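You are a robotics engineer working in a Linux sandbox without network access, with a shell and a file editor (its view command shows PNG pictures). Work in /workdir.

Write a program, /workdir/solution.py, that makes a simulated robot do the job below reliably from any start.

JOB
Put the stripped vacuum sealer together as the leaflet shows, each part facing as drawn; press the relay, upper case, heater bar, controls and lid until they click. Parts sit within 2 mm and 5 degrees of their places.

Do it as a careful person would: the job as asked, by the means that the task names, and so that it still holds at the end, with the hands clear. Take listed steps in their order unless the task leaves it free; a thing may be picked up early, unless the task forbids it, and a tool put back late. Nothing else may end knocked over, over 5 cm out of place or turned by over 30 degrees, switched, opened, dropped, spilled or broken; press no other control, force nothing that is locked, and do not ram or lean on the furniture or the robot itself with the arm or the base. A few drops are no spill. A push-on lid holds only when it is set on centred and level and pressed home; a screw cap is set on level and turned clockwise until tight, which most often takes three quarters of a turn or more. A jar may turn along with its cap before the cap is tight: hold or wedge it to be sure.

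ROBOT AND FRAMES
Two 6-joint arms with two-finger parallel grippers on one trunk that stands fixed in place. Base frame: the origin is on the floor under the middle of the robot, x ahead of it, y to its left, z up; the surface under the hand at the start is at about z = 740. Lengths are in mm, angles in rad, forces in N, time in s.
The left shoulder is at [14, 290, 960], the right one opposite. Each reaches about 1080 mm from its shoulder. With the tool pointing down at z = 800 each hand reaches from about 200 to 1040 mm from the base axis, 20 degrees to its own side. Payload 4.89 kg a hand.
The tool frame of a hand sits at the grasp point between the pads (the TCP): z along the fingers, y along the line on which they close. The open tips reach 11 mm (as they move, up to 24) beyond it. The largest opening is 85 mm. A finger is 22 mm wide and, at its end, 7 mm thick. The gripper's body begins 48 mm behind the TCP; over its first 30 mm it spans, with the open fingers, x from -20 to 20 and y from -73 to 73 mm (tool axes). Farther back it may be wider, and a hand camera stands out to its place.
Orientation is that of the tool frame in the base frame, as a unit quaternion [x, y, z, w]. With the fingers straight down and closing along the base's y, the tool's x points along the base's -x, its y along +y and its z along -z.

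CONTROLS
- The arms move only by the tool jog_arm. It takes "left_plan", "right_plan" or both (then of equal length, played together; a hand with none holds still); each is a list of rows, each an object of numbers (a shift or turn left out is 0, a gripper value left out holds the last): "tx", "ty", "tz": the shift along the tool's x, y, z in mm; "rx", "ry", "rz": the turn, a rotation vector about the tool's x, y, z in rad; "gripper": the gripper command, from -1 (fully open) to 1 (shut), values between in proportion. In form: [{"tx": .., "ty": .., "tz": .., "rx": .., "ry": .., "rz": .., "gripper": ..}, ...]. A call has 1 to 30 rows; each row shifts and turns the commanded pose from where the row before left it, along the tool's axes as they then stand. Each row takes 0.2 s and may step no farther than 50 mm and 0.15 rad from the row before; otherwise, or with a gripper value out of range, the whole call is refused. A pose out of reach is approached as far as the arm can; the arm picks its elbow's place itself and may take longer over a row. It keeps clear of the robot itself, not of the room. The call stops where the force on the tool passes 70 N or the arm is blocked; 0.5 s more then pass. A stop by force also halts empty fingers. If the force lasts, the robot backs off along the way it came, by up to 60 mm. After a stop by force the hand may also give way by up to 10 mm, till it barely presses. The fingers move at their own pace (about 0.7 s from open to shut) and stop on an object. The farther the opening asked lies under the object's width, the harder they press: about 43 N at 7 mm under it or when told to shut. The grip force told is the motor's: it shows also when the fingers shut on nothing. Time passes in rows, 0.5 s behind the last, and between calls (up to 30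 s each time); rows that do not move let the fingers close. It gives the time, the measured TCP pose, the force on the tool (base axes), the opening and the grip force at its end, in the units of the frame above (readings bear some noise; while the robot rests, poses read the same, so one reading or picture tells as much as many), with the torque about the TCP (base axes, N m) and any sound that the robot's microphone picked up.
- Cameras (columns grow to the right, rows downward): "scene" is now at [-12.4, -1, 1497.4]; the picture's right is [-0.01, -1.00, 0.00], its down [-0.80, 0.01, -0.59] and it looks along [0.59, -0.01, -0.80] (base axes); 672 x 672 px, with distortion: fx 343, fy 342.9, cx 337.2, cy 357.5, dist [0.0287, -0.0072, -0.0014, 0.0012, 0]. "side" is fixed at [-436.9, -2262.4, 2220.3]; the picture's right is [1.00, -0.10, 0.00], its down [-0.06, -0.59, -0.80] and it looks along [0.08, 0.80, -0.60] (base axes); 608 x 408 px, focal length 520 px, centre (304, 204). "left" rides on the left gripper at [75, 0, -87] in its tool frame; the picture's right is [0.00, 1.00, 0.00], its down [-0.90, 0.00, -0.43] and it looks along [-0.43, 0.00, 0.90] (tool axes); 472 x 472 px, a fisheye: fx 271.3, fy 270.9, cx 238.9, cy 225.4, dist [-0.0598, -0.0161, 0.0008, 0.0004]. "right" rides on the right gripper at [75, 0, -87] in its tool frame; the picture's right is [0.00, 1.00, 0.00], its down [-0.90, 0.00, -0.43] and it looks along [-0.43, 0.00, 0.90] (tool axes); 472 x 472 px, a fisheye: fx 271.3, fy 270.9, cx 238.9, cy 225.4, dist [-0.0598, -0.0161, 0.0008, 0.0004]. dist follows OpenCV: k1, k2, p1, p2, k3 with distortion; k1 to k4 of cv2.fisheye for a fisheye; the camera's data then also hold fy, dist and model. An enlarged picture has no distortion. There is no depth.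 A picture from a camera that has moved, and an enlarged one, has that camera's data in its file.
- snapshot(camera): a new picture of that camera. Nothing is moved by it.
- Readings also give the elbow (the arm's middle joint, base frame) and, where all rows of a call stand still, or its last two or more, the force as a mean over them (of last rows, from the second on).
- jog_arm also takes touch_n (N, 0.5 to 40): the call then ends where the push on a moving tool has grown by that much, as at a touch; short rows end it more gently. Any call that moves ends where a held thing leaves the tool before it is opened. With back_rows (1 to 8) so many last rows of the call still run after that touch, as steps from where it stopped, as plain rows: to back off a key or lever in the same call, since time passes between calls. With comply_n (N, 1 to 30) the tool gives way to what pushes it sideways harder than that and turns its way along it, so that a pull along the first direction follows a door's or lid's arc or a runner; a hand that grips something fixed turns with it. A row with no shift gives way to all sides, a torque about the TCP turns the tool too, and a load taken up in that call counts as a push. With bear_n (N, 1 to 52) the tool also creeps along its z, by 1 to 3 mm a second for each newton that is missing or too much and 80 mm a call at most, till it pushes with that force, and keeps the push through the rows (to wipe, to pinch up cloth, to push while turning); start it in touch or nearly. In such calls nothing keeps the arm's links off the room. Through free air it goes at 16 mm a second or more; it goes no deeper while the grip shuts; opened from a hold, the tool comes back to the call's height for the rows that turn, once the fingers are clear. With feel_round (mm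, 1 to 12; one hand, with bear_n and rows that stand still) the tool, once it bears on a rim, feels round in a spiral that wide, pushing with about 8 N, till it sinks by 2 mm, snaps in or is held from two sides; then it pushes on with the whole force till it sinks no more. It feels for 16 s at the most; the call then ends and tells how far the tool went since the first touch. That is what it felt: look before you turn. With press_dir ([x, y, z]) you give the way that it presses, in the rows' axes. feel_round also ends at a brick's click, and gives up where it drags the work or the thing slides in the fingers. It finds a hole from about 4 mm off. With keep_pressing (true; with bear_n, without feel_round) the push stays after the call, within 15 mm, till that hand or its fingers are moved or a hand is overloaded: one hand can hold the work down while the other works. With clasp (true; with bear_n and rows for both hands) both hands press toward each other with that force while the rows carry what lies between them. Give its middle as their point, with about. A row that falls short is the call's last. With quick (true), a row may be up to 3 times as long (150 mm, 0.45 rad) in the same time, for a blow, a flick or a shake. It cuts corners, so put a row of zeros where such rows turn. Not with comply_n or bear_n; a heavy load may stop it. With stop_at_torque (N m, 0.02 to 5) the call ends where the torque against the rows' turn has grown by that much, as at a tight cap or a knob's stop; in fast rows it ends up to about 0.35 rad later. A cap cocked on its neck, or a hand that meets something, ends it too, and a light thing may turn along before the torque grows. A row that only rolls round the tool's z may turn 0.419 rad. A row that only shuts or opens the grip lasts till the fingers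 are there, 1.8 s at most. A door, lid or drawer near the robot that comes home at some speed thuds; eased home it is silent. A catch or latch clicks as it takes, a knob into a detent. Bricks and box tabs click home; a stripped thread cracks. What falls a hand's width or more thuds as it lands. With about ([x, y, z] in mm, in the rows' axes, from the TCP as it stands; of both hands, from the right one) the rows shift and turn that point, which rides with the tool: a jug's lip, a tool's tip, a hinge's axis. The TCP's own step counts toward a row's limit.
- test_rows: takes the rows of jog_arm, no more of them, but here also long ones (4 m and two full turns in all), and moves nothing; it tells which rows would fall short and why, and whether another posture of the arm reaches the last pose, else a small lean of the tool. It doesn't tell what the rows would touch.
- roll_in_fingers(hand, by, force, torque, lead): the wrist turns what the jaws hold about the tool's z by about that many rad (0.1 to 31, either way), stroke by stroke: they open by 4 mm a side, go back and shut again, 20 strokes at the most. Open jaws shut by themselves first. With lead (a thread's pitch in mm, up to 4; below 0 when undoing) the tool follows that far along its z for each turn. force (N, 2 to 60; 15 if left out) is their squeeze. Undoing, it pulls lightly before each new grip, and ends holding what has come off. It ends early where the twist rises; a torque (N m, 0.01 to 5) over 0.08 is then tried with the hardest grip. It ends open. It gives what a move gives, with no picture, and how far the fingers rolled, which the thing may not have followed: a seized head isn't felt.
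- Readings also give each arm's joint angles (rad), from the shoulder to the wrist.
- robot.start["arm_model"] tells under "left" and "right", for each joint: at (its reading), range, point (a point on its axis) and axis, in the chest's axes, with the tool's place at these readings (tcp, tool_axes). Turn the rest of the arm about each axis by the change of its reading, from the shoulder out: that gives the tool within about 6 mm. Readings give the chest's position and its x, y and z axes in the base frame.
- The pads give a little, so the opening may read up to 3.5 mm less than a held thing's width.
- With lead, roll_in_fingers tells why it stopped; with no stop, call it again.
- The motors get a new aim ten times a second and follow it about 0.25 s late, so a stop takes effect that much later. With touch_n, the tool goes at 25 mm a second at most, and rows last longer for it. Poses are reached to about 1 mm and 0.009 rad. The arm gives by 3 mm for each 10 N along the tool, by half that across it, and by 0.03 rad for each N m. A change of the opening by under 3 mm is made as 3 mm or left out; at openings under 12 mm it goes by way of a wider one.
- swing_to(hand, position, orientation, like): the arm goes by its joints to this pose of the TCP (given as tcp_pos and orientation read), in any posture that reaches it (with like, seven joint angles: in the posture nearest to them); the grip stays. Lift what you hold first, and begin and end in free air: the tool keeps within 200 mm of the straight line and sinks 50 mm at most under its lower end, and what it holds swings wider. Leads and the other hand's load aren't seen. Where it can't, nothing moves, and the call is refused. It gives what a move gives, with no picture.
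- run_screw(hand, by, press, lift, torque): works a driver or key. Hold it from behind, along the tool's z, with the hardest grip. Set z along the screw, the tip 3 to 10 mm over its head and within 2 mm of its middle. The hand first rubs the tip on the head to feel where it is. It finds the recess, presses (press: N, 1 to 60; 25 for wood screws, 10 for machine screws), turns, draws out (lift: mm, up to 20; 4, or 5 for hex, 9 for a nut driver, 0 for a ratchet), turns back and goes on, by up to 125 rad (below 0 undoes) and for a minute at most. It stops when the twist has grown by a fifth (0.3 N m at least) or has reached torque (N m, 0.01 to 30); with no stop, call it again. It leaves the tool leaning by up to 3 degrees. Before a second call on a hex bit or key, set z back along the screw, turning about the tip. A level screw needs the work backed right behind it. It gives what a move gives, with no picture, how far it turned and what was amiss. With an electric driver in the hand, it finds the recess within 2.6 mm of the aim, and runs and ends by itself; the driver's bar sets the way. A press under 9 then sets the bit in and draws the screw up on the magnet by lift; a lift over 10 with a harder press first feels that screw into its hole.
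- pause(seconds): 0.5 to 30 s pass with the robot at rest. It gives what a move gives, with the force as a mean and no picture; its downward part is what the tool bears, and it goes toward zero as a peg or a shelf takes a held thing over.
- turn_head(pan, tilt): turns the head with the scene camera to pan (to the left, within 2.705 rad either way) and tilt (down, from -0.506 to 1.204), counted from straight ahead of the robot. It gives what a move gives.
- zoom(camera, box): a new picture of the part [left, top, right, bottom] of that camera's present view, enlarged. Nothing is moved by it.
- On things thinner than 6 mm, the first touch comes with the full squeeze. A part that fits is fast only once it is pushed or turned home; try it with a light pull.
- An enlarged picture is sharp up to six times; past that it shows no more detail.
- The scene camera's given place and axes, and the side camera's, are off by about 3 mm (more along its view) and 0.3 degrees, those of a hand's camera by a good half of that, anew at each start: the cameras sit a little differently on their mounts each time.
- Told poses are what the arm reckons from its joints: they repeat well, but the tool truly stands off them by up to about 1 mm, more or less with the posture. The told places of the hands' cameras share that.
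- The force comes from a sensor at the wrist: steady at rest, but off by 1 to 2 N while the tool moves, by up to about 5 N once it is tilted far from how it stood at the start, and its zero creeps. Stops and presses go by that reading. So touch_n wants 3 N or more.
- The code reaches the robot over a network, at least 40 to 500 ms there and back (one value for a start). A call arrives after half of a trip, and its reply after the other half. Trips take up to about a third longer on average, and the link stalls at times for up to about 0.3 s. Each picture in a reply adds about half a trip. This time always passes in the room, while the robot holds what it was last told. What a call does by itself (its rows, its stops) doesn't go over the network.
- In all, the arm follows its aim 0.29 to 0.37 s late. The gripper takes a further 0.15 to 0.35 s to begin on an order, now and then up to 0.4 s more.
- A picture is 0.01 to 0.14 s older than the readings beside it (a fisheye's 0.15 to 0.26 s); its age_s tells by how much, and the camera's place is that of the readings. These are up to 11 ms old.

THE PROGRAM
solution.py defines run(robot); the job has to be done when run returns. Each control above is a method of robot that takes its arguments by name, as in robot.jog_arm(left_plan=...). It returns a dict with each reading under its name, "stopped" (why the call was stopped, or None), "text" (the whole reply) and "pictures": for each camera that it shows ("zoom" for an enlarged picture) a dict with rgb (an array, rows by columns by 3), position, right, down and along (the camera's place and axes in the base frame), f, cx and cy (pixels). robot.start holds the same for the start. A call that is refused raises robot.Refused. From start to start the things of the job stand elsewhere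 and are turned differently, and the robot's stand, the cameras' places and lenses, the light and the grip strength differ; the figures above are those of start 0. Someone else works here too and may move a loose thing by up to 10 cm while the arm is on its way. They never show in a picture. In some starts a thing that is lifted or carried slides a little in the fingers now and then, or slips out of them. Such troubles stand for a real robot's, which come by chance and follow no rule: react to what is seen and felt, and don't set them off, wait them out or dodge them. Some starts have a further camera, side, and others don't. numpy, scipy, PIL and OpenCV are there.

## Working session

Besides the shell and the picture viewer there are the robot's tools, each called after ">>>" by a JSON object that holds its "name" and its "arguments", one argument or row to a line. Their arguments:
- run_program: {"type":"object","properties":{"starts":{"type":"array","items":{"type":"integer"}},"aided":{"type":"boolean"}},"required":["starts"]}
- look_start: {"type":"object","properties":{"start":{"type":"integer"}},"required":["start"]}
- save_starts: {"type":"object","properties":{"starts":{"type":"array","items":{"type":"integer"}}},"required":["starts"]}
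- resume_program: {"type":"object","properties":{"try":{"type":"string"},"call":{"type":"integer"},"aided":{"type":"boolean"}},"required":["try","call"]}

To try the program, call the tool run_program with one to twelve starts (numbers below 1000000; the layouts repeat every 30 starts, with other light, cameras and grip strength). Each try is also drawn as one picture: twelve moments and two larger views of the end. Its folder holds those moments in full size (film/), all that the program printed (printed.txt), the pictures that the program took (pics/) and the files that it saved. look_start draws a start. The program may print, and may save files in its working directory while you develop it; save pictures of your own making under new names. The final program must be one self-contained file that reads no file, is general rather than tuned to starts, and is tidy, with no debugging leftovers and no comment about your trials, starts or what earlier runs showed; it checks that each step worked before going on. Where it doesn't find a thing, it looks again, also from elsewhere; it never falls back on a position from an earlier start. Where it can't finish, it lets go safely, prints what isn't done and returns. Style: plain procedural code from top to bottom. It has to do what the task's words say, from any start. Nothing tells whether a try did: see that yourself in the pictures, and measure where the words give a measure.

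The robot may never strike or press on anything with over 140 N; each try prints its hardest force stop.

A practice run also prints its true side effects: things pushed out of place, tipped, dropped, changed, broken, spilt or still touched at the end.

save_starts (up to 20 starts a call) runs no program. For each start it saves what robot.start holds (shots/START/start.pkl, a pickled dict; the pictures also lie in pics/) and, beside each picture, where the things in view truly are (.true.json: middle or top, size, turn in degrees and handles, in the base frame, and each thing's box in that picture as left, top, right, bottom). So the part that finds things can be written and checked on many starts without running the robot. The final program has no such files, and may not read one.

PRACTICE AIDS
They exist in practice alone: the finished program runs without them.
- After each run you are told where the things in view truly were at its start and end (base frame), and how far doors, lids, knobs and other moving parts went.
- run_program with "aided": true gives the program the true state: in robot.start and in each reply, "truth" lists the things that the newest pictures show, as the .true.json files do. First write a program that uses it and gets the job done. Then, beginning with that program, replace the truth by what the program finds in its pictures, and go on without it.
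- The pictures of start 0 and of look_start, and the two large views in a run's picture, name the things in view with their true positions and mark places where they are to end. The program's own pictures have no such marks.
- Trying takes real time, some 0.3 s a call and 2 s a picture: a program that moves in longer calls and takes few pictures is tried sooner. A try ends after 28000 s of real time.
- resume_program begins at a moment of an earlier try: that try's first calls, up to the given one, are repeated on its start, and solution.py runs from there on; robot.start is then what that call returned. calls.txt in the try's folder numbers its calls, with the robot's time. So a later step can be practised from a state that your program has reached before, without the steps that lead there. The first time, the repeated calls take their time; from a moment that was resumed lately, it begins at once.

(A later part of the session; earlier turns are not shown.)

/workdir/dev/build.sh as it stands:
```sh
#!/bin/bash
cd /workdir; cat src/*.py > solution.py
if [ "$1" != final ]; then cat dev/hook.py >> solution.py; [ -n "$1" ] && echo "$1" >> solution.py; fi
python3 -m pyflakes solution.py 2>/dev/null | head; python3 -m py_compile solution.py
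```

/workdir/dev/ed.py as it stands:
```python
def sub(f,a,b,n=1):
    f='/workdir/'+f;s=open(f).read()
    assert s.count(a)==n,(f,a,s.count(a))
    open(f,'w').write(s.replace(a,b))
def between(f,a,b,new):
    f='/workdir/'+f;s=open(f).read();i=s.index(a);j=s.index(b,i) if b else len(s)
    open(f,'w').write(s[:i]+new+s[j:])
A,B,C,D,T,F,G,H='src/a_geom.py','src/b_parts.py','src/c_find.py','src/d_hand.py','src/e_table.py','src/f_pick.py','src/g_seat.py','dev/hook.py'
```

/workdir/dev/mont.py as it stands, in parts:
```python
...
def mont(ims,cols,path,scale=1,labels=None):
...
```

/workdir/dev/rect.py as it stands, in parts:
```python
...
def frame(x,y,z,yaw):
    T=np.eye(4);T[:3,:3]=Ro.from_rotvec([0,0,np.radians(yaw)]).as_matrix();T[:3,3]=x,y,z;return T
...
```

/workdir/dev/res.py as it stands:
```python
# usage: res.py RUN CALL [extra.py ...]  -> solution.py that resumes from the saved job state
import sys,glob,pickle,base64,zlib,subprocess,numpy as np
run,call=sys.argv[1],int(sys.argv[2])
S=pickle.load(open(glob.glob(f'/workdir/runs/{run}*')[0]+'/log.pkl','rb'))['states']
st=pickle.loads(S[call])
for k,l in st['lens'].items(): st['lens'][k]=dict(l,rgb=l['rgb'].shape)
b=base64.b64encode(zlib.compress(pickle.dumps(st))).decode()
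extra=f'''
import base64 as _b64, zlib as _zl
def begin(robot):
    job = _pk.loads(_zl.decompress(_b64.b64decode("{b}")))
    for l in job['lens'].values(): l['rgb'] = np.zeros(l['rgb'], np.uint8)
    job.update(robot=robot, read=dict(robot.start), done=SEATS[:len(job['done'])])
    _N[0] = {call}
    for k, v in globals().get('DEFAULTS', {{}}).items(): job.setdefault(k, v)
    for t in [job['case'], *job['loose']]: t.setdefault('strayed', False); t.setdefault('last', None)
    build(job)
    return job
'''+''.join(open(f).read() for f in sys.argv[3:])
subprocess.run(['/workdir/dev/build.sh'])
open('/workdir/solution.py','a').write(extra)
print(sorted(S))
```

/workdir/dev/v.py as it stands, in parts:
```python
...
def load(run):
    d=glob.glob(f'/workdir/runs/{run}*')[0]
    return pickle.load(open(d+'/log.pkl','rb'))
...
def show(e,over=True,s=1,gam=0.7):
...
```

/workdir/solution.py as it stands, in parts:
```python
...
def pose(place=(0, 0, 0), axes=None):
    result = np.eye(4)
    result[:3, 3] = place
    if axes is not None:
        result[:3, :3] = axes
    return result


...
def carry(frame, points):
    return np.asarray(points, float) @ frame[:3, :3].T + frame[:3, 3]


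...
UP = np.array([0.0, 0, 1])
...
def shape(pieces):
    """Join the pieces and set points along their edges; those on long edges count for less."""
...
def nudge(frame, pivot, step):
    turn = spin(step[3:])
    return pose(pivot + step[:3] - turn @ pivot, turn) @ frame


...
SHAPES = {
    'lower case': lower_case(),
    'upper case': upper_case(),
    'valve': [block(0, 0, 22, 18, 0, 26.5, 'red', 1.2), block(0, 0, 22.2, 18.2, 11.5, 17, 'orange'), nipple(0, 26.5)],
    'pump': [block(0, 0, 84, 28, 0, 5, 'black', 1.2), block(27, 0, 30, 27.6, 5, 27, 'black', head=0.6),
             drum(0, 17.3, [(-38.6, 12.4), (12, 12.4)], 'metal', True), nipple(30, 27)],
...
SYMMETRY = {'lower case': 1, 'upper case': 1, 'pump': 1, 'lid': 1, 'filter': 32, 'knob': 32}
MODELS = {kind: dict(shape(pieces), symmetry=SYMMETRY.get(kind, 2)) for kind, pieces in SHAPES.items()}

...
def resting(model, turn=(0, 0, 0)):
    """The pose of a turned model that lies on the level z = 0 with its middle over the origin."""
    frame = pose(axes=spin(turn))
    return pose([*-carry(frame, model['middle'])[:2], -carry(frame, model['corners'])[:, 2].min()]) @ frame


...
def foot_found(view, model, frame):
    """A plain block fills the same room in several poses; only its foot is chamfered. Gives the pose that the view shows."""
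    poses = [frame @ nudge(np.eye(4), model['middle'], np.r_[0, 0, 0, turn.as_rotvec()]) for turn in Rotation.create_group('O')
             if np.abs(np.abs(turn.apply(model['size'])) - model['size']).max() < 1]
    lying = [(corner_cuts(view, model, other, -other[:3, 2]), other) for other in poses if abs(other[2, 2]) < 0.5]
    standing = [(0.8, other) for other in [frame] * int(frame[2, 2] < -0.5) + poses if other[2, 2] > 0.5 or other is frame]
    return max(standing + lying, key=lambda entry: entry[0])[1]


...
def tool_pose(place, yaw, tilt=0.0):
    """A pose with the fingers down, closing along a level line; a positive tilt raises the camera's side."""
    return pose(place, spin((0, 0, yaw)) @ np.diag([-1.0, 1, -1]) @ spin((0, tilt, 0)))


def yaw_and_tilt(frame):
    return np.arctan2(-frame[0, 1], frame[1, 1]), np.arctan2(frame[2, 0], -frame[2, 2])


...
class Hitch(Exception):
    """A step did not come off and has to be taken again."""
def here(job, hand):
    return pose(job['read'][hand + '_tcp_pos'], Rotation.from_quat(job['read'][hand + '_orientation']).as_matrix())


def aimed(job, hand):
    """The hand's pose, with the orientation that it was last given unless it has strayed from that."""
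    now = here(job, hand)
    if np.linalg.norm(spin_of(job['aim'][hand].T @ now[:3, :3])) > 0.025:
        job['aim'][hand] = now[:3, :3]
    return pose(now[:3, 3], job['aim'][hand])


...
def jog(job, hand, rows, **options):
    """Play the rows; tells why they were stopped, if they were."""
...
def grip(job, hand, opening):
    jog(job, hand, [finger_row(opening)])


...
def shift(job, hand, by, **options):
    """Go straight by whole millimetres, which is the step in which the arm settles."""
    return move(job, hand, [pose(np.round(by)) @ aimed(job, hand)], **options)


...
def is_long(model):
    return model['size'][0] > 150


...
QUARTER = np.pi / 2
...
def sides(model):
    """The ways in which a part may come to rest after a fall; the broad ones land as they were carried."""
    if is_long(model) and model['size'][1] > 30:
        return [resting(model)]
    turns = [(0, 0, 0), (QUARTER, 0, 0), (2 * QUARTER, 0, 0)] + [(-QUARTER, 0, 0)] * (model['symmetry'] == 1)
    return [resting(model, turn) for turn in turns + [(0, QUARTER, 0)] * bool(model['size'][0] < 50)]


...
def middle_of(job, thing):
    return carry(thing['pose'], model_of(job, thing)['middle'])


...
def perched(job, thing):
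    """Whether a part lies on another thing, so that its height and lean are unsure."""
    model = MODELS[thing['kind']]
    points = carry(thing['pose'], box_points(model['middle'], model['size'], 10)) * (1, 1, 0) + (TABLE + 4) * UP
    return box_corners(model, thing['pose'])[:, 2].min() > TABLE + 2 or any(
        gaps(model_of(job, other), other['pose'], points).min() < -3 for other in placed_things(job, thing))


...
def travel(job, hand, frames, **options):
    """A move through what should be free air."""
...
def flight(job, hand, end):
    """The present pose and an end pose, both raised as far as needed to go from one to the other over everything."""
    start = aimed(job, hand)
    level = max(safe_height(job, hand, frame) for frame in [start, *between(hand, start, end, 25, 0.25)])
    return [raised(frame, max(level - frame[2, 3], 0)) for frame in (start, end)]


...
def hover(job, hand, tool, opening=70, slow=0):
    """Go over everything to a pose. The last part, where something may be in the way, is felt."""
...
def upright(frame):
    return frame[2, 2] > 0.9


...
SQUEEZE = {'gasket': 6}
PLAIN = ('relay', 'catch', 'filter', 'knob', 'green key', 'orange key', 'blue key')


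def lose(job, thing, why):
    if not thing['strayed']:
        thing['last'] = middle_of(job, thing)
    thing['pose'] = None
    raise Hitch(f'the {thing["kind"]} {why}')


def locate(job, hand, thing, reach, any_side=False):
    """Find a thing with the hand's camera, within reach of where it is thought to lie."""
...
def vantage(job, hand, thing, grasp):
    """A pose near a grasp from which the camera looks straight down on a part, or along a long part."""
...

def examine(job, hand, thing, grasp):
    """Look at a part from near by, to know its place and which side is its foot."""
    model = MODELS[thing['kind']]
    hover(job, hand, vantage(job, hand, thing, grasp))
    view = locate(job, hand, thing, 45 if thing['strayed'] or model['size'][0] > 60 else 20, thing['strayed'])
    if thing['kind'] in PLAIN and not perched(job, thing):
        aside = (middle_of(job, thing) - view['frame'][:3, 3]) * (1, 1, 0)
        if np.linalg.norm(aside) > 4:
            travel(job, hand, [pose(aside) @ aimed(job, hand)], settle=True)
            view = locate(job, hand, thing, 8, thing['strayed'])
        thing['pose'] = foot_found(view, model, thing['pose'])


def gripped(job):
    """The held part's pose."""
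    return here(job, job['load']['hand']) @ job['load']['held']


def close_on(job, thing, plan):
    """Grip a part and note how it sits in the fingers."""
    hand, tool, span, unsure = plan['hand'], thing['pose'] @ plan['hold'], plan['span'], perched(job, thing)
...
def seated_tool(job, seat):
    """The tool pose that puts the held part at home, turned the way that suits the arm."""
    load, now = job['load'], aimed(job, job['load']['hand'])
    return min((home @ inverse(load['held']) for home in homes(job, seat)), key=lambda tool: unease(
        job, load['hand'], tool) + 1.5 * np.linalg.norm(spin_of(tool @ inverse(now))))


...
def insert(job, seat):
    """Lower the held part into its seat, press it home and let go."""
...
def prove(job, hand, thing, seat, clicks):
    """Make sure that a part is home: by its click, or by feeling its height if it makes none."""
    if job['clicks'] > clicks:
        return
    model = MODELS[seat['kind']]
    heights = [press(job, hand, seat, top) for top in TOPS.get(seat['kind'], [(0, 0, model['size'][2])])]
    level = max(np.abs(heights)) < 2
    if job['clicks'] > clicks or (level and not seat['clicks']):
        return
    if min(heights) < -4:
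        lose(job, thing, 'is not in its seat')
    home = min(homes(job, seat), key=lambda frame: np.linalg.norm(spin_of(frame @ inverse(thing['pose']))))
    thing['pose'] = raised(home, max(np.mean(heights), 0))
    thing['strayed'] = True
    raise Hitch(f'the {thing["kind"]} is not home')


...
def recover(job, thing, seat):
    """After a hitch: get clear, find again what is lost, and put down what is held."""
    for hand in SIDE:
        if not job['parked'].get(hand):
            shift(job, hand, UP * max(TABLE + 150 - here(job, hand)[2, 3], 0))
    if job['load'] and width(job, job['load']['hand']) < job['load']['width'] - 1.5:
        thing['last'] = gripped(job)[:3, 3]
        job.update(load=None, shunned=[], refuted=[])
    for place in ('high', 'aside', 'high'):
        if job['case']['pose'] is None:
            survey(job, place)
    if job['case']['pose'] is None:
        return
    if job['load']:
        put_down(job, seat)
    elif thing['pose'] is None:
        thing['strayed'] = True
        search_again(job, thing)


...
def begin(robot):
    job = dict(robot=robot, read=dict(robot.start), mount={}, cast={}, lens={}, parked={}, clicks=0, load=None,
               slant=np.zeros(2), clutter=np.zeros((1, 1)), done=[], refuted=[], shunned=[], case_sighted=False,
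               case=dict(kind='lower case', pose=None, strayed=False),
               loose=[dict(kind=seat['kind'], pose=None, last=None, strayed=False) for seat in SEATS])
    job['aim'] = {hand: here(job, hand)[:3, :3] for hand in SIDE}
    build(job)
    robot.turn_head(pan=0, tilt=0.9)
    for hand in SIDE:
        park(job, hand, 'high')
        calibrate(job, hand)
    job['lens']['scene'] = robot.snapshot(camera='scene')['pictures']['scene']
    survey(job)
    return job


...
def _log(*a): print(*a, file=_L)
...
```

```bash
cd /workdir/dev && cat > /tmp/e3.py <<'E'
from ed import *
sub(F,"""PLAIN = ('relay', 'catch', 'filter', 'knob', 'green key', 'orange key', 'blue key')
""","")
sub(B,"""MODELS = {kind: dict(shape(pieces), symmetry=SYMMETRY.get(kind, 2)) for kind, pieces in SHAPES.items()}""",
"""PLAIN = ('relay', 'catch', 'filter', 'knob', 'green key', 'orange key', 'blue key')  # only a chamfer marks the foot
SAME_FROM_ABOVE = PLAIN + ('pipe',)  # whether they stand on their foot or on their head
MODELS = {kind: dict(shape(pieces), kind=kind, symmetry=SYMMETRY.get(kind, 2)) for kind, pieces in SHAPES.items()}""")
sub(T,"""    turns = [(0, 0, 0), (QUARTER, 0, 0), (2 * QUARTER, 0, 0)] + [(-QUARTER, 0, 0)] * (model['symmetry'] == 1)
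    return [resting(model, turn) for turn in turns + [(0, QUARTER, 0)] * bool(model['size'][0] < 50)]
""","""    turns = {(0, 0): True, (1, 0): True, (-1, 0): model['symmetry'] == 1, (2, 0): model['kind'] not in SAME_FROM_ABOVE,
             (0, 1): model['size'][0] < 50 and model['symmetry'] < 4}
    return [resting(model, (x * QUARTER, y * QUARTER, 0)) for (x, y), distinct in turns.items() if distinct]
""")
sub(C,"""    standing = [(0.8, other) for other in [frame] * int(frame[2, 2] < -0.5) + poses if other[2, 2] > 0.5 or other is frame]
""","""    standing = [(0.8, other) for other in poses if other[2, 2] > 0.5]
""")
between(F,"def examine","def gripped",'''def examine(job, hand, thing, grasp):
    """Look at a part from near by, to know its place and which side is its foot.
    One that fell and may stand on its head is taken to do so: on its way round, it shows its foot."""
    model = MODELS[thing['kind']]
    hover(job, hand, vantage(job, hand, thing, grasp))
    view = locate(job, hand, thing, 45 if thing['strayed'] or model['size'][0] > 60 else 20, thing['strayed'])
    if perched(job, thing):
        return
    if thing['kind'] in PLAIN:
        aside = (middle_of(job, thing) - view['frame'][:3, 3]) * (1, 1, 0)
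        if np.linalg.norm(aside) > 4:
            travel(job, hand, [pose(aside) @ aimed(job, hand)], settle=True)
            view = locate(job, hand, thing, 8, thing['strayed'])
        thing['pose'] = foot_found(view, model, thing['pose'])
    thing['fell'] = thing['fell'] and upright(thing['pose']) and thing['kind'] in SAME_FROM_ABOVE
    if thing['fell']:
        thing['pose'] = thing['pose'] @ nudge(np.eye(4), model['middle'], np.r_[0, 0, 0, np.pi, 0, 0])


''')
sub(G,"""        thing['last'] = gripped(job)[:3, 3]
""","""        thing.update(last=gripped(job)[:3, 3], fell=True)
""")
sub(G,"""    if min(heights) < -4:
        lose(""","""    thing['fell'] = True
    if min(heights) < -4:
        lose(""")
sub(G,"last=None, strayed=False) for seat","last=None, strayed=False, fell=False) for seat")
sub('dev/res.py',"t.setdefault('last', None)","t.setdefault('last', None); t.setdefault('fell', False)")
E
python3 -c "import sys;sys.path.insert(0,'.');exec(open('/tmp/e3.py').read())" && ./build.sh
cat > drop.py <<'E'

# dev only: let each part fall once, to exercise the recovery
import os as _os
_bo = bring_over; _dropped = set()
def bring_over(job, seat):
    n = len(job['done'])
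    if n in _dropped or seat['kind'] not in DROP_KINDS:
        return _bo(job, seat)
    _dropped.add(n)
    rng = np.random.default_rng(n + 100 * SEED + int(job['case']['pose'][0, 3]))
    hand = job['load']['hand']; now = aimed(job, hand)
    tool = seated_tool(job, seat)
    over = rng.random() < OVER
    spot = carry(job['case']['pose'], (rng.uniform(-130, 130), rng.uniform(-60, 60), 0)) if over else now[:3, 3] + 0.3 * (tool[:3, 3] - now[:3, 3])
    aim = tool_pose((*spot[:2], tool[2, 3]), yaw_and_tilt(tool)[0] + rng.uniform(-.3, .3), rng.uniform(-TILT, TILT) * (not is_long(job['load']['model'])))
    up, top = flight(job, hand, aim)
    travel(job, hand, [up, top], settle=True)
    if ROLL and seat['kind'] in ROLL:
        jog(job, hand, [dict(tz=-20)] + [dict(rx=0.13)] * 7)
    _log(' HITCH DROP %s at %s' % ('case' if over else 'table', here(job, hand)[:3, 3].round()))
    grip(job, hand, job['load']['span'] + 25)
    if ROLL and seat['kind'] in ROLL:
        jog(job, hand, [dict(tz=-30)] + [dict(rx=-0.13)] * 7)
    shift(job, hand, 60 * UP); grip(job, hand, 0)
    raise Hitch('dropped')
E
(echo "DROP_KINDS=[s['kind'] for s in SEATS if s['kind']!='upper case'];SEED=1;OVER=1;TILT=0.3;ROLL=()"; cat drop.py) >> ../solution.py
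```

```text
(no output)
```

>>> {"name": "run_program", "arguments": {
  "starts": [9,0],
  "aided": true
}}

```text
start 9: the program ran to its end; ended at 880 s after 334 calls; force stops 0; side effects: none; picture: runs/017_start9/film.png
truly, at the start (base frame, mm): lower case middle [543.0, 89.0, 754.0], turned -92.0 degrees; transformer middle [595.0, -292.0, 759.0], turned -102.0 degrees; small pump middle [738.0, -255.0, 757.0], turned 79.0 degrees; air valve middle [305.0, -199.0, 757.0], turned 180.0 degrees; air filter middle [510.0, -130.0, 750.0], turned -36.0 degrees; air pipe middle [543.0, -216.0, 748.0], turned -32.0 degrees; control board middle [636.0, -104.0, 748.0], turned -171.0 degrees; drip tray middle [559.0, 496.0, 747.0], turned 34.0 degrees; oblong gasket middle [550.0, 399.0, 746.0], turned -3.0 degrees; relay middle [649.0, -316.0, 747.0], turned -91.0 degrees; upper case middle [701.0, 79.0, 766.0], turned -91.0 degrees; heater bar middle [608.0, 594.0, 746.0], turned -173.0 degrees; lid catch middle [737.0, -124.0, 746.0], turned 36.0 degrees; lid catch middle [641.0, -162.0, 746.0], turned 164.0 degrees; green key top middle [376.0, -91.0, 747.0], turned -50.0 degrees; orange key top middle [725.0, -175.0, 747.0], turned -99.0 degrees
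truly, at the end (base frame, mm): lower case middle [540.0, 90.0, 754.0], turned -93.0 degrees; transformer middle [595.0, -292.0, 759.0], turned -102.0 degrees; small pump middle [551.0, 215.0, 775.0], turned -93.0 degrees; air valve middle [536.0, 1.0, 755.0], turned -94.0 degrees; air filter middle [510.0, -130.0, 750.0], turned -36.0 degrees; air pipe middle [543.0, -216.0, 748.0], turned -32.0 degrees; control board middle [636.0, -104.0, 748.0], turned -171.0 degrees; drip tray middle [559.0, 496.0, 747.0], turned 34.0 degrees; oblong gasket middle [550.0, 399.0, 746.0], turned -3.0 degrees; relay middle [649.0, -316.0, 747.0], turned -91.0 degrees; upper case middle [701.0, 79.0, 766.0], turned -91.0 degrees; heater bar middle [608.0, 594.0, 746.0], turned -173.0 degrees; lid catch middle [737.0, -124.0, 746.0], turned 36.0 degrees; lid catch middle [641.0, -162.0, 746.0], turned 164.0 degrees; green key top middle [376.0, -91.0, 747.0], turned -50.0 degrees; orange key top middle [725.0, -175.0, 747.0], turned -99.0 degrees
the fingers missed the valve; trying again
the valve is not where it was seen; trying again
the valve is not where it was seen; trying again
the valve lies elsewhere; trying again
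dropped; trying again
dropped; trying again
the fingers missed the pump; trying again
the pump lies elsewhere; trying again
the pump lies elsewhere; trying again
the pump lies elsewhere; trying again
the fingers missed the pump; trying again
the fingers missed the pump; trying again
the fingers missed the pump; trying again
the left hand was stopped on its way; trying again
the pump lies elsewhere; trying again
the pump lies elsewhere; trying again
the fingers missed the pump; trying again
the fingers missed the pump; trying again
the fingers missed the pump; trying again
the fingers missed the pump; trying again
the fingers missed the pump; trying again
the pump lies elsewhere; trying again
the fingers missed the pump; trying again
the fingers missed the pump; trying again
the fingers missed the pump; trying again
Not fitted: pump, transformer, pipe, filter, relay, board, upper case, tray, heater, gasket, knob, catch, catch, blue key, orange key, green key, display, lid

start 0: the program ran to its end; ended at 782 s after 285 calls; force stops 0; side effects: none; picture: runs/017_start0/film.png
truly, at the start (base frame, mm): lower case middle [542.0, -50.0, 754.0], turned -173.0 degrees; transformer middle [463.0, -365.0, 759.0], turned -179.0 degrees; small pump middle [618.0, -453.0, 757.0], turned -41.0 degrees; air valve middle [508.0, -288.0, 757.0], turned -26.0 degrees; air filter middle [579.0, -276.0, 750.0], turned 5.0 degrees; air pipe middle [823.0, -459.0, 748.0], turned 33.0 degrees; control board middle [760.0, -324.0, 748.0], turned -89.0 degrees; drip tray middle [644.0, 440.0, 747.0], turned 27.0 degrees; oblong gasket middle [779.0, 247.0, 746.0], turned 173.0 degrees; relay middle [700.0, -324.0, 747.0], turned 82.0 degrees; upper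 case middle [796.0, -44.0, 766.0], turned -89.0 degrees; heater bar middle [632.0, 316.0, 746.0], turned -6.0 degrees; lid catch middle [665.0, -286.0, 746.0], turned 93.0 degrees; lid catch middle [745.0, -414.0, 746.0], turned 51.0 degrees; green key top middle [894.0, -340.0, 747.0], turned 78.0 degrees; orange key top middle [886.0, -403.0, 747.0], turned 154.0 degrees
truly, at the end (base frame, mm): lower case middle [542.0, -50.0, 754.0], turned -173.0 degrees; transformer middle [464.0, -365.0, 759.0], turned -179.0 degrees; small pump middle [694.0, -47.0, 774.0], turned -163.0 degrees; air valve middle [458.0, -100.0, 763.0], turned -173.0 degrees; air filter middle [579.0, -276.0, 750.0], turned 5.0 degrees; air pipe middle [823.0, -459.0, 748.0], turned 33.0 degrees; control board middle [760.0, -324.0, 748.0], turned -89.0 degrees; drip tray middle [644.0, 440.0, 747.0], turned 27.0 degrees; oblong gasket middle [779.0, 247.0, 746.0], turned 173.0 degrees; relay middle [700.0, -324.0, 747.0], turned 82.0 degrees; upper case middle [799.0, -44.0, 766.0], turned -89.0 degrees; heater bar middle [632.0, 316.0, 746.0], turned -6.0 degrees; lid catch middle [665.0, -286.0, 746.0], turned 93.0 degrees; lid catch middle [745.0, -414.0, 746.0], turned 51.0 degrees; green key top middle [894.0, -340.0, 747.0], turned 78.0 degrees; orange key top middle [886.0, -403.0, 747.0], turned 154.0 degrees
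dropped; trying again
solution.py:1696: UserWarning: Gimbal lock detected. Setting third angle to zero since it is not possible to uniquely determine all angles.
  if after: after(r, *a, **k)
the right hand was stopped on its way; trying again
dropped; trying again
the fingers missed the pump; trying again
the fingers missed the pump; trying again
the fingers missed the pump; trying again
the fingers missed the pump; trying again
the pump lies elsewhere; trying again
the fingers missed the pump; trying again
the pump lies elsewhere; trying again
the fingers missed the pump; trying again
the pump lies elsewhere; trying again
the fingers missed the pump; trying again
the left hand was stopped on its way; trying again
the fingers missed the pump; trying again
the right hand was stopped on its way; trying again
the left hand was stopped on its way; trying again
the right hand was stopped on its way; trying again
the pump lies elsewhere; trying again
the fingers missed the pump; trying again
the pump lies elsewhere; trying again
Not fitted: pump, transformer, pipe, filter, relay, board, upper case, tray, heater, gasket, knob, catch, catch, blue key, orange key, green key, display, lid
```

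```bash
cd /workdir && python3 dev/s.py 017 | cut -c1-1500; sed -n '/== valve/,/== pump/p' runs/017_start9/log.txt | grep -v '^   #.*n[0-9]*  ->.*/0 $' | cut -c1-210 | head -90
```

```text
# 017_start0
 c91 c91 SURVEY
valve@18: s38 l58 l58 l58 s86 l94 l94 c58 T !DROP case at [528.   2. 821.]! !dropped! SURVEY s34 l55 l55 l47 Prf43 s32 l56 l31 l42 Prf43 c46 T Prt0 s58 l58 l47 Prt0 !the right hand was stopped on its way! Prt15 s55 l54 l50 Prt15 c67 T s54 l90 c64 T C70 h63 h69 h70 C46 >10.6 >0.1 [-0.2]
pump@102: Prf44 s45 l72 l72 Prf44 c55 T s49 l66 l66 l53 c60 T !DROP case at [654. -54. 838.]! !dropped! SURVEY s36 l58 l56 l58 Plf40 s27 l30 l30 l50 Plf40 !the fingers missed the pump! Prf45 s22 l38 l28 l27 Prf46 !the fingers missed the pump! Plf47 s22 l32 l44 l32 Plf46 !the fingers missed the pump! Prf51 s25 l43 l35 l37 Prf53 !the fingers missed the pump! Plf53 s19 !the pump lies elsewhere! Prf204 s19 l43 l45 l28 Prf69 !the fingers missed the pump! Plf60 s28 !the pump lies elsewhere! Prf63 s25 l45 l37 l34 Prf68 !the fingers missed the pump! Plf70 s19 !the pump lies elsewhere! Prf216 s20 l31 l27 l30 Prf78 !the fingers missed the pump! Plf78 s17 l32 l32 l36 Plf217 !the left hand was stopped on its way! Prf212 s18 l28 l28 l44 Prf212 !the fingers missed the pump! Prf221 s17 l44 l25 l41 Prf221 !the right hand was stopped on its way! Plf222 s21 l45 l28 l25 Plf222 !the left hand was stopped on its way! Prf240 s21 l44 l28 l44 Prt208 !the right hand was stopped on its way! Plt210 s22 !the pump lies elsewhere! Plf106 s23 l33 l39 l42 Plf108 !the fingers missed the pump! Prf136 s20 !the pump lies elsewhere!
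end 388 s real, 285 calls, 69 views
# 017_start9
 c92 c89 SURVEY
valve@18: s54 l67 l67 l59 s87 l94 !the fingers missed the valve! s02 !the valve is not where it was seen! SURVEY s53 l66 l66 Prt197 s12 !the valve is not where it was seen! s63 !the valve lies elsewhere! Prf253 s70 l93 l93 Prf248 c69 T s72 l90 l90 c58 T !DROP case at [564. 202. 821.]! !dropped! SURVEY s49 l66 l60 l54 Plf40 s41 l58 l53 l47 Plf40 c41 T Plt1 s61 l57 l57 l57 Plt1 c42 T s73 l93 l93 c58 T C70 h53 h60 h66 C54 >10.9 >0.2 [0.1]
pump@142: s51 l69 l69 c65 T !DROP case at [561. 197. 846.]! !dropped! SURVEY s51 l66 l63 l58 Prf43 s24 l45 l51 l39 Prf43 !the fingers missed the pump! Plf43 s26 !the pump lies elsewhere! Prf48 s22 !the pump lies elsewhere! Plf49 s24 !the pump lies elsewhere! Prf55 s21 l33 l42 l36 Prf55 !the fingers missed the pump! Plf58 s24 l37 l39 l31 Plf55 !the fingers missed the pump! Prf61 s24 l35 l40 l32 Prf61 !the fingers missed the pump! Plf62 s22 l38 l37 l54 Plf64 c43 !the left hand was stopped on its way! s25 !the pump lies elsewhere! Prf86 s24 !the pump lies elsewhere! Plf43 s28 l39 l32 l27 Plf43 !the fingers missed the pump! Prf49 s25 l35 l28 l33 Prf50 !the fingers missed the pump! Plf51 s25 l36 l32 l34 Plf60 !the fingers missed the pump! Prf66 s24 l37 l29 l33 Prf97 !the fingers missed the pump! Plf102 s26 l34 l34 l40 Plf102 !the fingers missed the pump! Prf108 s22 !the pump lies elsewhere! Plf75 s29 l38 l33 l39 Plf65 !the fingers missed the pump! Prf71 s25 l31 l28 l33 Prf71 !the fingers missed the pump! Plf72 s32 l36 l37 l37 Plf72 !the fingers missed the pump!
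end 507 s real, 334 calls, 78 views
== valve (call 18, 62 s real)
     sightings v5 ['0.54', '0.43', '0.40', '0.31', '0.28', '0.27']
     best v6 locate built m0.67 d[-0.1 2.8 -0.0 | -0.0 -0.0 -0.1]
     best v6 locate built m0.67 d[-3.1 0.2 -0.0 | -0.0 -0.0 1.5]
     best v6 locate built m0.59 d[-1.1 -0.9 -0.0 | 0.0 0.0 -2.0]
  located lower case [543.2 91.1 740.0 | 0.0 -0.0 -92.1] [543.15  91.12 754.  ]
  plan 3.4 right 18 32 seat
     sightings v8 ['0.87', '0.34', '0.32', '0.31', '0.30', '0.25']
     best v9 locate valve m0.94 d[-0.1 0.0 0.0 | -0.0 0.0 -0.1]
  located valve [304.9 -199.9 740.0 | -0.0 0.0 0.0] [ 304.87 -199.91  757.5 ]
  plan 3.4 right 18 32 seat
   #29 t71 r n12 {'touch_n': 8} -> [ 305.2 -199.6  779.2] y-0.0 t0.0 F[-0.2, -0.3, 0.5] w32.3/0 
 HITCH the fingers missed the valve
  plan 9.8 right 22 36 seat
     sightings v10 ['0.02', '0.02', '0.02', '0.02', '0.01', '0.01']
 HITCH the valve is not where it was seen
 survey ('high',) lower case 0.41 [541.  94.]; valve 0.21 [ 497. -445.]; pump 0.47 [ 743. -258.]; transformer 0.36 [ 596. -295.]; pipe 0.74 [ 543. -217.]; filter 0.75 [ 509. -130.]; relay 0.65 [ 651. -320.]; bo
     sightings v12 ['0.53', '0.47', '0.32', '0.32', '0.31', '0.27']
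     best v13 locate built m0.66 d[1.3 1.4 -0.0 | -0.0 -0.0 -0.9]
     best v13 locate built m0.66 d[1.0 0.7 -0.0 | -0.0 -0.0 1.6]
  located lower case [543.3 90.8 740.0 | 0.0 -0.0 -92.1] [543.25  90.81 754.  ]
  plan 197.3 right 18.2 25.2 turn
     sightings v15 ['0.12', '0.11', '0.10', '0.10', '0.09', '0.09', '0.09', '0.09', '0.09', '0.08', '0.08', '0.07']
 HITCH the valve is not where it was seen
     sightings v16 ['0.63', '0.63', '0.51', '0.45', '0.44', '0.41', '0.39', '0.39', '0.37', '0.31', '0.29', '0.22']
 HITCH the valve lies elsewhere
  plan 252.9 right 18 32 fetch
     sightings v17 ['0.70', '0.69', '0.36', '0.34', '0.33', '0.32', '0.31', '0.31', '0.30', '0.27', '0.23', '0.23']
     best v18 locate valve m0.93 d[0.0 -0.0 0.0 | -0.0 -0.0 0.2]
     best v18 locate valve m0.93 d[0.0 -0.0 0.0 | -0.0 -0.0 0.1]
  located valve [225.3 -152.2 740.0 | -0.0 -0.0 3.4] [ 225.28 -152.19  757.5 ]
  plan 247.7 right 18 32 fetch
   #62 t159 r n19 {'touch_n': 8} -> [ 240.8 -151.   770. ] y3.1 t40.2 F[0.7, -2.5, -0.6] w32.3/0 
   #63 t161 r n1  -> [ 240.8 -150.9  770.2] y3.6 t40.1 F[0.6, -2.6, 0.1] w18.1/38 
     best v19 close_on valve m0.69 d[-0.1 -0.1 -0.0 | -0.0 0.0 0.1]
  held [-7.5 -0.1 33.2 | 179.9 40.1 179.9] vs plan [0.9 -0.1 -0.9 | 0.1 -0.0 -0.1]
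   #65 t165 r n13  -> [383.2  34.  818.2] y33.5 t40.2 F[-0.3, -1.7, -1.7] w18.1/38 
   #66 t168 r n11 {'touch_n': 8} -> [382.5  34.  783.7] y33.5 t40.2 F[0.0, -1.6, -1.5] w18.1/38 
   #67 t173 r n26 {'touch_n': 4} -> [382.8  34.1 770.1] y33.5 t40.2 F[-0.3, -1.8, -1.1] w18.1/38 TOUCH 19 
  put down
  plan 4.3 left 22 36 seat
     sightings v20 ['0.72', '0.72', '0.38', '0.37', '0.35', '0.34', '0.31', '0.29', '0.19', '0.19', '0.17', '0.14']
     best v21 locate valve m0.90 d[-0.1 -0.0 0.0 | -0.0 0.0 0.3]
     best v21 locate valve m0.90 d[-0.1 -0.0 0.0 | -0.0 0.0 0.1]
  located valve [370.2 25.2 740.0 | -0.0 0.0 33.6] [370.16  25.18 757.5 ]
  plan 4.3 left 22 36 seat
   #75 t193 l n12 {'touch_n': 8} -> [370.6  25.  779.2] y-56.2 t0.1 F[0.6, -0.2, 0.0] w36.3/0 
   #76 t194 l n1  -> [370.7  25.  779.3] y-56.2 t0.1 F[0.6, -0.1, 0.1] w22.5/33 
     best v22 close_on valve m0.58 d[0.2 -0.4 -0.0 | -0.0 0.0 0.6]
  held [-0.0 -0.0 39.3 | 179.9 -0.0 89.4] vs plan [0.0 -0.0 0.3 | 0.0 -0.1 -0.6]
   #78 t198 l n12  -> [563.5 201.9 820.6] y6.4 t-11.8 F[-0.7, -0.2, 0.6] w22.1/34 
 HITCH DROP case at [564. 202. 821.]
   #81 t203 l n1  -> [563.8 201.8 880.9] y6.4 t-11.8 F[-0.3, -0.2, 0.8] w0.0/28 
 HITCH dropped
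   #82 t204 l n1  -> [563.7 201.7 889.5] y6.4 t-11.8 F[-0.4, 0.2, 0.5] w0.0/28 
 survey ('high',) lower case 0.43 [546.  88.]; valve 0.45 [580. 209.]; pump 0.46 [ 745. -261.]; transformer 0.38 [ 598. -298.]; pipe 0.74 [ 545. -220.]; filter 0.75 [ 511. -133.]; relay 0.65 [ 652. -323.]; boar
     sightings v24 ['0.49', '0.42', '0.34', '0.31', '0.28', '0.25']
     best v25 locate built m0.66 d[0.2 2.1 -0.0 | -0.0 -0.0 -0.2]
     best v25 locate built m0.60 d[1.2 0.4 -0.0 | 0.0 0.0 -2.0]
     best v25 locate built m0.54 d[-1.1 -1.4 -0.0 | -0.0 -0.0 1.2]
  located lower case [543.0 90.9 740.0 | 0.0 -0.0 -92.1] [543.01  90.92 754.  ]
  plan 40.3 left 35.0 49.0 fetch
     sightings v27 ['0.41', '0.40', '0.34', '0.29', '0.27', '0.22', '0.21', '0.21', '0.18', '0.15', '0.14', '0.10']
     best v28 locate valve m0.58 d[-0.2 -0.2 0.0 | -0.0 0.0 -0.2]
     best v28 locate valve m0.53 d[0.1 0.6 -0.0 | 0.0 0.0 -0.0]
     best v28 locate valve m0.47 d[0.6 0.3 0.0 | -0.0 0.0 2.2]
  located valve [571.5 190.6 764.0 | 90.0 0.0 162.0] [576.94 207.29 763.96]
  plan 40.2 left 35.0 49.0 fetch
   #102 t253 l n13 {'touch_n': 8} -> [577.  206.9 793.4] y-17.9 t-0.0 F[0.0, -0.4, 0.5] w49.1/0 
   #103 t255 l n7 {'touch_n': 4} -> [577.3 207.4 787.1] y-17.9 t-0.0 F[-0.1, -0.3, 0.9] w49.1/0 
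   #104 t258 l n1  -> [577.4 207.3 789. ] y-17.8 t-0.1 F[-1.3, -1.0, 6.5] w27.3/38 
     best v29 close_on valve m0.41 d[0.2 -1.0 -1.5 | -0.1 -0.2 0.6]
   #106 t260 l n7  -> [577.1 207.3 847. ] y-17.8 t0.0 F[-0.2, 0.1, -0.1] w27.3/38 
  held [-0.3 -18.4 26.5 | -90.0 -0.2 -0.6] vs plan [0.0 -0.9 2.5 | 0.0 -0.2 -0.6]
   #107 t263 l n9  -> [370.5 200.4 822.9] y-17.8 t-0.1 F[-0.1, -0.3, 0.1] w26.9/38 
   #108 t266 l n11 {'touch_n': 8} -> [370.4 200.4 790.6] y-17.8 t-0.1 F[-0.1, 0.1, 0.7] w26.9/38 
   #109 t271 l n27 {'touch_n': 4} -> [370.7 200.3 775.3] y-17.8 t-0.1 F[-0.2, -0.2, 0.6] w26.9/38 TOUCH 18 
  put down
  plan 0.7 left 22.2 36.2 turn
     sightings v30 ['0.61', '0.61', '0.58', '0.44', '0.43', '0.31', '0.26', '0.25', '0.22', '0.19', '0.19', '0.17']
     best v31 locate valve m0.57 d[-0.0 -0.3 0.0 | -0.0 0.0 0.1]
     best v31 locate valve m0.57 d[-0.0 -0.3 0.0 | -0.0 0.0 0.1]
     best v31 locate valve m0.57 d[-0.0 -0.2 0.0 | -0.0 0.0 0.2]
  located valve [366.2 188.1 749.1 | 90.0 -0.0 162.4] [371.51 204.78 749.1 ]
  plan 0.7 left 22.2 36.2 turn
   #116 t288 l n14 {'touch_n': 8} -> [376.7 218.8 762.7] y72.4 t54.5 F[0.9, -1.6, 1.0] w35.9/0 
   #117 t289 l n1  -> [376.8 218.9 762.9] y72.4 t54.5 F[0.6, -1.5, 1.6] w22.1/35 
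     best v32 close_on valve m0.42 d[0.2 0.7 0.0 | 0.0 -0.0 0.0]
  held [7.3 0.0 34.0 | -144.5 -0.0 90.0] vs plan [0.8 0.0 -0.9 | 0.0 -0.1 -0.0]
   #119 t296 l n25  -> [360.7 110.  820.3] y-47.1 t-35.6 F[-0.5, -0.4, 1.3] w22.1/35 
```

```bash
cd /workdir/dev && python3 v.py 017_start9 | cut -c1-900; python3 v.py 017_start0 | cut -c1-700
```

```text
0:calibrate: 1:calibrate: 2:calibrate: 3:calibrate: 4:survey: 5:locate:valve 6:locate:valve 7:locate:valve 8:locate:valve 9:locate:valve 10:locate:valve 11:survey:valve 12:locate:valve 13:locate:valve 14:locate:valve 15:locate:valve 16:locate:valve 17:locate:valve 18:locate:valve 19:close_on:valve 20:locate:valve 21:locate:valve 22:close_on:valve 23:survey:valve 24:locate:valve 25:locate:valve 26:locate:valve 27:locate:valve 28:locate:valve 29:close_on:valve 30:locate:valve 31:locate:valve 32:close_on:valve 33:locate:valve 34:locate:valve 35:close_on:valve 36:bring_over:valve 37:line_up:valve 38:locate:pump 39:locate:pump 40:close_on:pump 41:survey:pump 42:locate:pump 43:locate:pump 44:locate:pump 45:locate:pump 46:locate:pump 47:locate:pump 48:locate:pump 49:locate:pump 50:locate:pump 51:locate:pump 52:locate:pump 53:locate:pump 54:locate:pump 55:locate:pump 56:locate:pump 57:locate:pum
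0:calibrate: 1:calibrate: 2:calibrate: 3:calibrate: 4:survey: 5:locate:valve 6:locate:valve 7:locate:valve 8:locate:valve 9:locate:valve 10:close_on:valve 11:survey:valve 12:locate:valve 13:locate:valve 14:locate:valve 15:locate:valve 16:locate:valve 17:close_on:valve 18:locate:valve 19:locate:valve 20:locate:valve 21:locate:valve 22:close_on:valve 23:locate:valve 24:locate:valve 25:close_on:valve 26:bring_over:valve 27:line_up:valve 28:locate:pump 29:locate:pump 30:close_on:pump 31:locate:pump 32:locate:pump 33:close_on:pump 34:survey:pump 35:locate:pump 36:locate:pump 37:locate:pump 38:locate:pump 39:locate:pump 40:locate:pump 41:locate:pump 42:locate:pump 43:locate:pump 44:locate:pump 45:
```

```bash
cd /workdir/dev && python3 - <<'E'
from v import *
A=load('017_start9')['views'];B=load('017_start0')['views']
ims=[show(A[i],o) for i,o in ((37,True),(44,False),(45,True),(50,True))]+[show(B[i],o) for i,o in ((37,False),(38,True),(39,False),(40,True))]
mont(ims,4,'/workdir/pics/m.png',1,['9:37','9:44','9:45','9:50','0:37','0:38','0:39','0:40'])
for V,ids in ((A,(37,38,41,44)),(B,(34,37))):
  for i in ids:
    print(i,[(t['name'],t['centre'],t['yaw'],t['tilt']) for t in V[i]['truth'] if t['name'] in('air valve','small pump')])
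E
cd ..; sed -n '/== pump/,$p' runs/017_start9/log.txt | sed -n '/DROP/,$p' | grep -E 'located pump|plan|n1  ->|touch_n.: 4' | cut -c1-170 | head -14;  sed -n '/== pump/,$p' runs/017_start0/log.txt | sed -n '/DROP/,$p' | grep -E 'located pump|plan|n1  ->|touch_n.: 4' | cut -c1-170 | head -14; grep -B3 -A1 'stopped on its way' runs/017_start0/log.txt | head -5 | cut -c1-250
```

```text
37 [('small pump', [738.0, -255.0, 757.0], 79.0, 0), ('air valve', [579.0, -3.0, 774.0], -92.0, 0)]
38 [('small pump', [738.0, -255.0, 757.0], 79.0, 0), ('air valve', [580.0, -3.0, 763.0], -92.0, 0)]
41 [('small pump', [551.0, 216.0, 775.0], -92.0, 18), ('air valve', [580.0, -3.0, 763.0], -92.0, 0)]
44 [('small pump', [551.0, 216.0, 775.0], -92.0, 18), ('air valve', [580.0, -3.0, 763.0], -92.0, 0)]
34 [('small pump', [694.0, -47.0, 774.0], -163.0, 24), ('air valve', [458.0, -100.0, 763.0], -173.0, 0)]
37 [('small pump', [694.0, -47.0, 774.0], -163.0, 24), ('air valve', [458.0, -100.0, 763.0], -173.0, 0)]
   #153 t372 r n1  -> [561.3 197.3 845.9] y97.6 t-11.9 F[0.6, -0.8, 0.8] w53.1/0 
   #155 t374 r n1  -> [562.  197.8 905.8] y97.9 t-11.8 F[0.6, -0.8, 0.5] w0.0/31 
   #156 t376 r n1  -> [562.  197.8 905.8] y97.9 t-11.8 F[0.6, -0.8, 0.5] w0.0/31 
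  plan 42.9 right 28.0 42.0 fetch
  located pump [490.2 5.8 778.3 | 180.0 -0.0 88.2] [490.19   5.76 760.8 ]
  plan 43.4 right 28.0 42.0 fetch
   #178 t452 r n7 {'touch_n': 4} -> [489.8   5.9 784.6] y88.5 t0.2 F[0.2, -0.4, 0.6] w42.0/0 
   #179 t453 r n1  -> [489.9   5.9 784.6] y88.5 t0.2 F[0.2, -0.2, 0.7] w14.1/0 
   #180 t455 r n1  -> [489.8   5.9 784.6] y88.5 t0.2 F[0.1, -0.1, 0.5] w42.0/0 
  plan 43.3 left 28.0 42.0 fetch
   #186 t471 l n1  -> [487.  -68.8 890.7] y-91.5 t-0.1 F[-0.3, 0.5, -0.4] w69.9/0 
  plan 48.1 right 29.7 43.7 fetch
   #190 t484 r n1  -> [ 549.8 -100.9  890.6] y-61.8 t-0.2 F[0.1, 0.2, 0.3] w69.9/0 
  plan 49.2 left 28.0 42.0 fetch
   #123 t295 r n1  -> [653.7 -54.3 838.4] y16.1 t-12.2 F[0.0, -1.0, -0.4] w53.3/0 
   #125 t299 r n1  -> [653.  -54.1 898.9] y16.1 t-12.2 F[0.0, -0.7, -1.0] w0.0/34 
   #126 t300 r n1  -> [653.  -54.1 898.9] y16.1 t-12.2 F[0.0, -0.6, -1.3] w0.0/34 
  plan 40.3 left 28.0 42.0 fetch
  located pump [600.9 137.5 798.2 | -180.0 -0.0 -177.2] [600.9  137.45 780.7 ]
  plan 40.3 left 28.0 42.0 fetch
   #148 t378 l n7 {'touch_n': 4} -> [601.2 137.3 800.5] y2.6 t-0.1 F[1.2, -0.9, -0.4] w42.5/0 
   #149 t380 l n1  -> [601.1 137.3 800.5] y2.6 t-0.1 F[1.1, -0.9, -0.4] w14.3/0 
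   #150 t381 l n1  -> [601.1 137.3 800.5] y2.6 t-0.1 F[1.3, -0.8, -0.3] w42.5/0 
  plan 45.3 right 28.0 42.0 fetch
  located pump [623.4 149.1 803.3 | -180.0 0.0 -85.1] [623.37 149.1  785.79]
  plan 46.0 right 28.0 42.0 fetch
   #159 t408 r n7 {'touch_n': 4} -> [624.2 149.6 805.6] y94.6 t-0.4 F[0.4, 0.4, -0.1] w41.9/0 
   #160 t410 r n1  -> [624.2 149.6 805.5] y94.6 t-0.4 F[0.3, 0.6, -0.1] w13.9/0 
  plan 0.5 right 18.2 32.2 turn
   #68 t158 r n12  -> [ 426.3 -269.7  811.5] y-63.2 t54.6 F[-0.2, 1.8, 2.2] w31.9/0 
   #69 t161 r n14 {'touch_n': 8} -> [ 424.9 -269.8  772.7] y-63.2 t54.5 F[0.0, 2.2, 2.5] w31.9/0 TOUCH 12 
 HITCH the right hand was stopped on its way
   #70 t163 r n3  -> [ 425.1 -270.4  890.2] y-63.2 t54.3 F[-0.3, 2.2, 2.4] w31.9/0 
```

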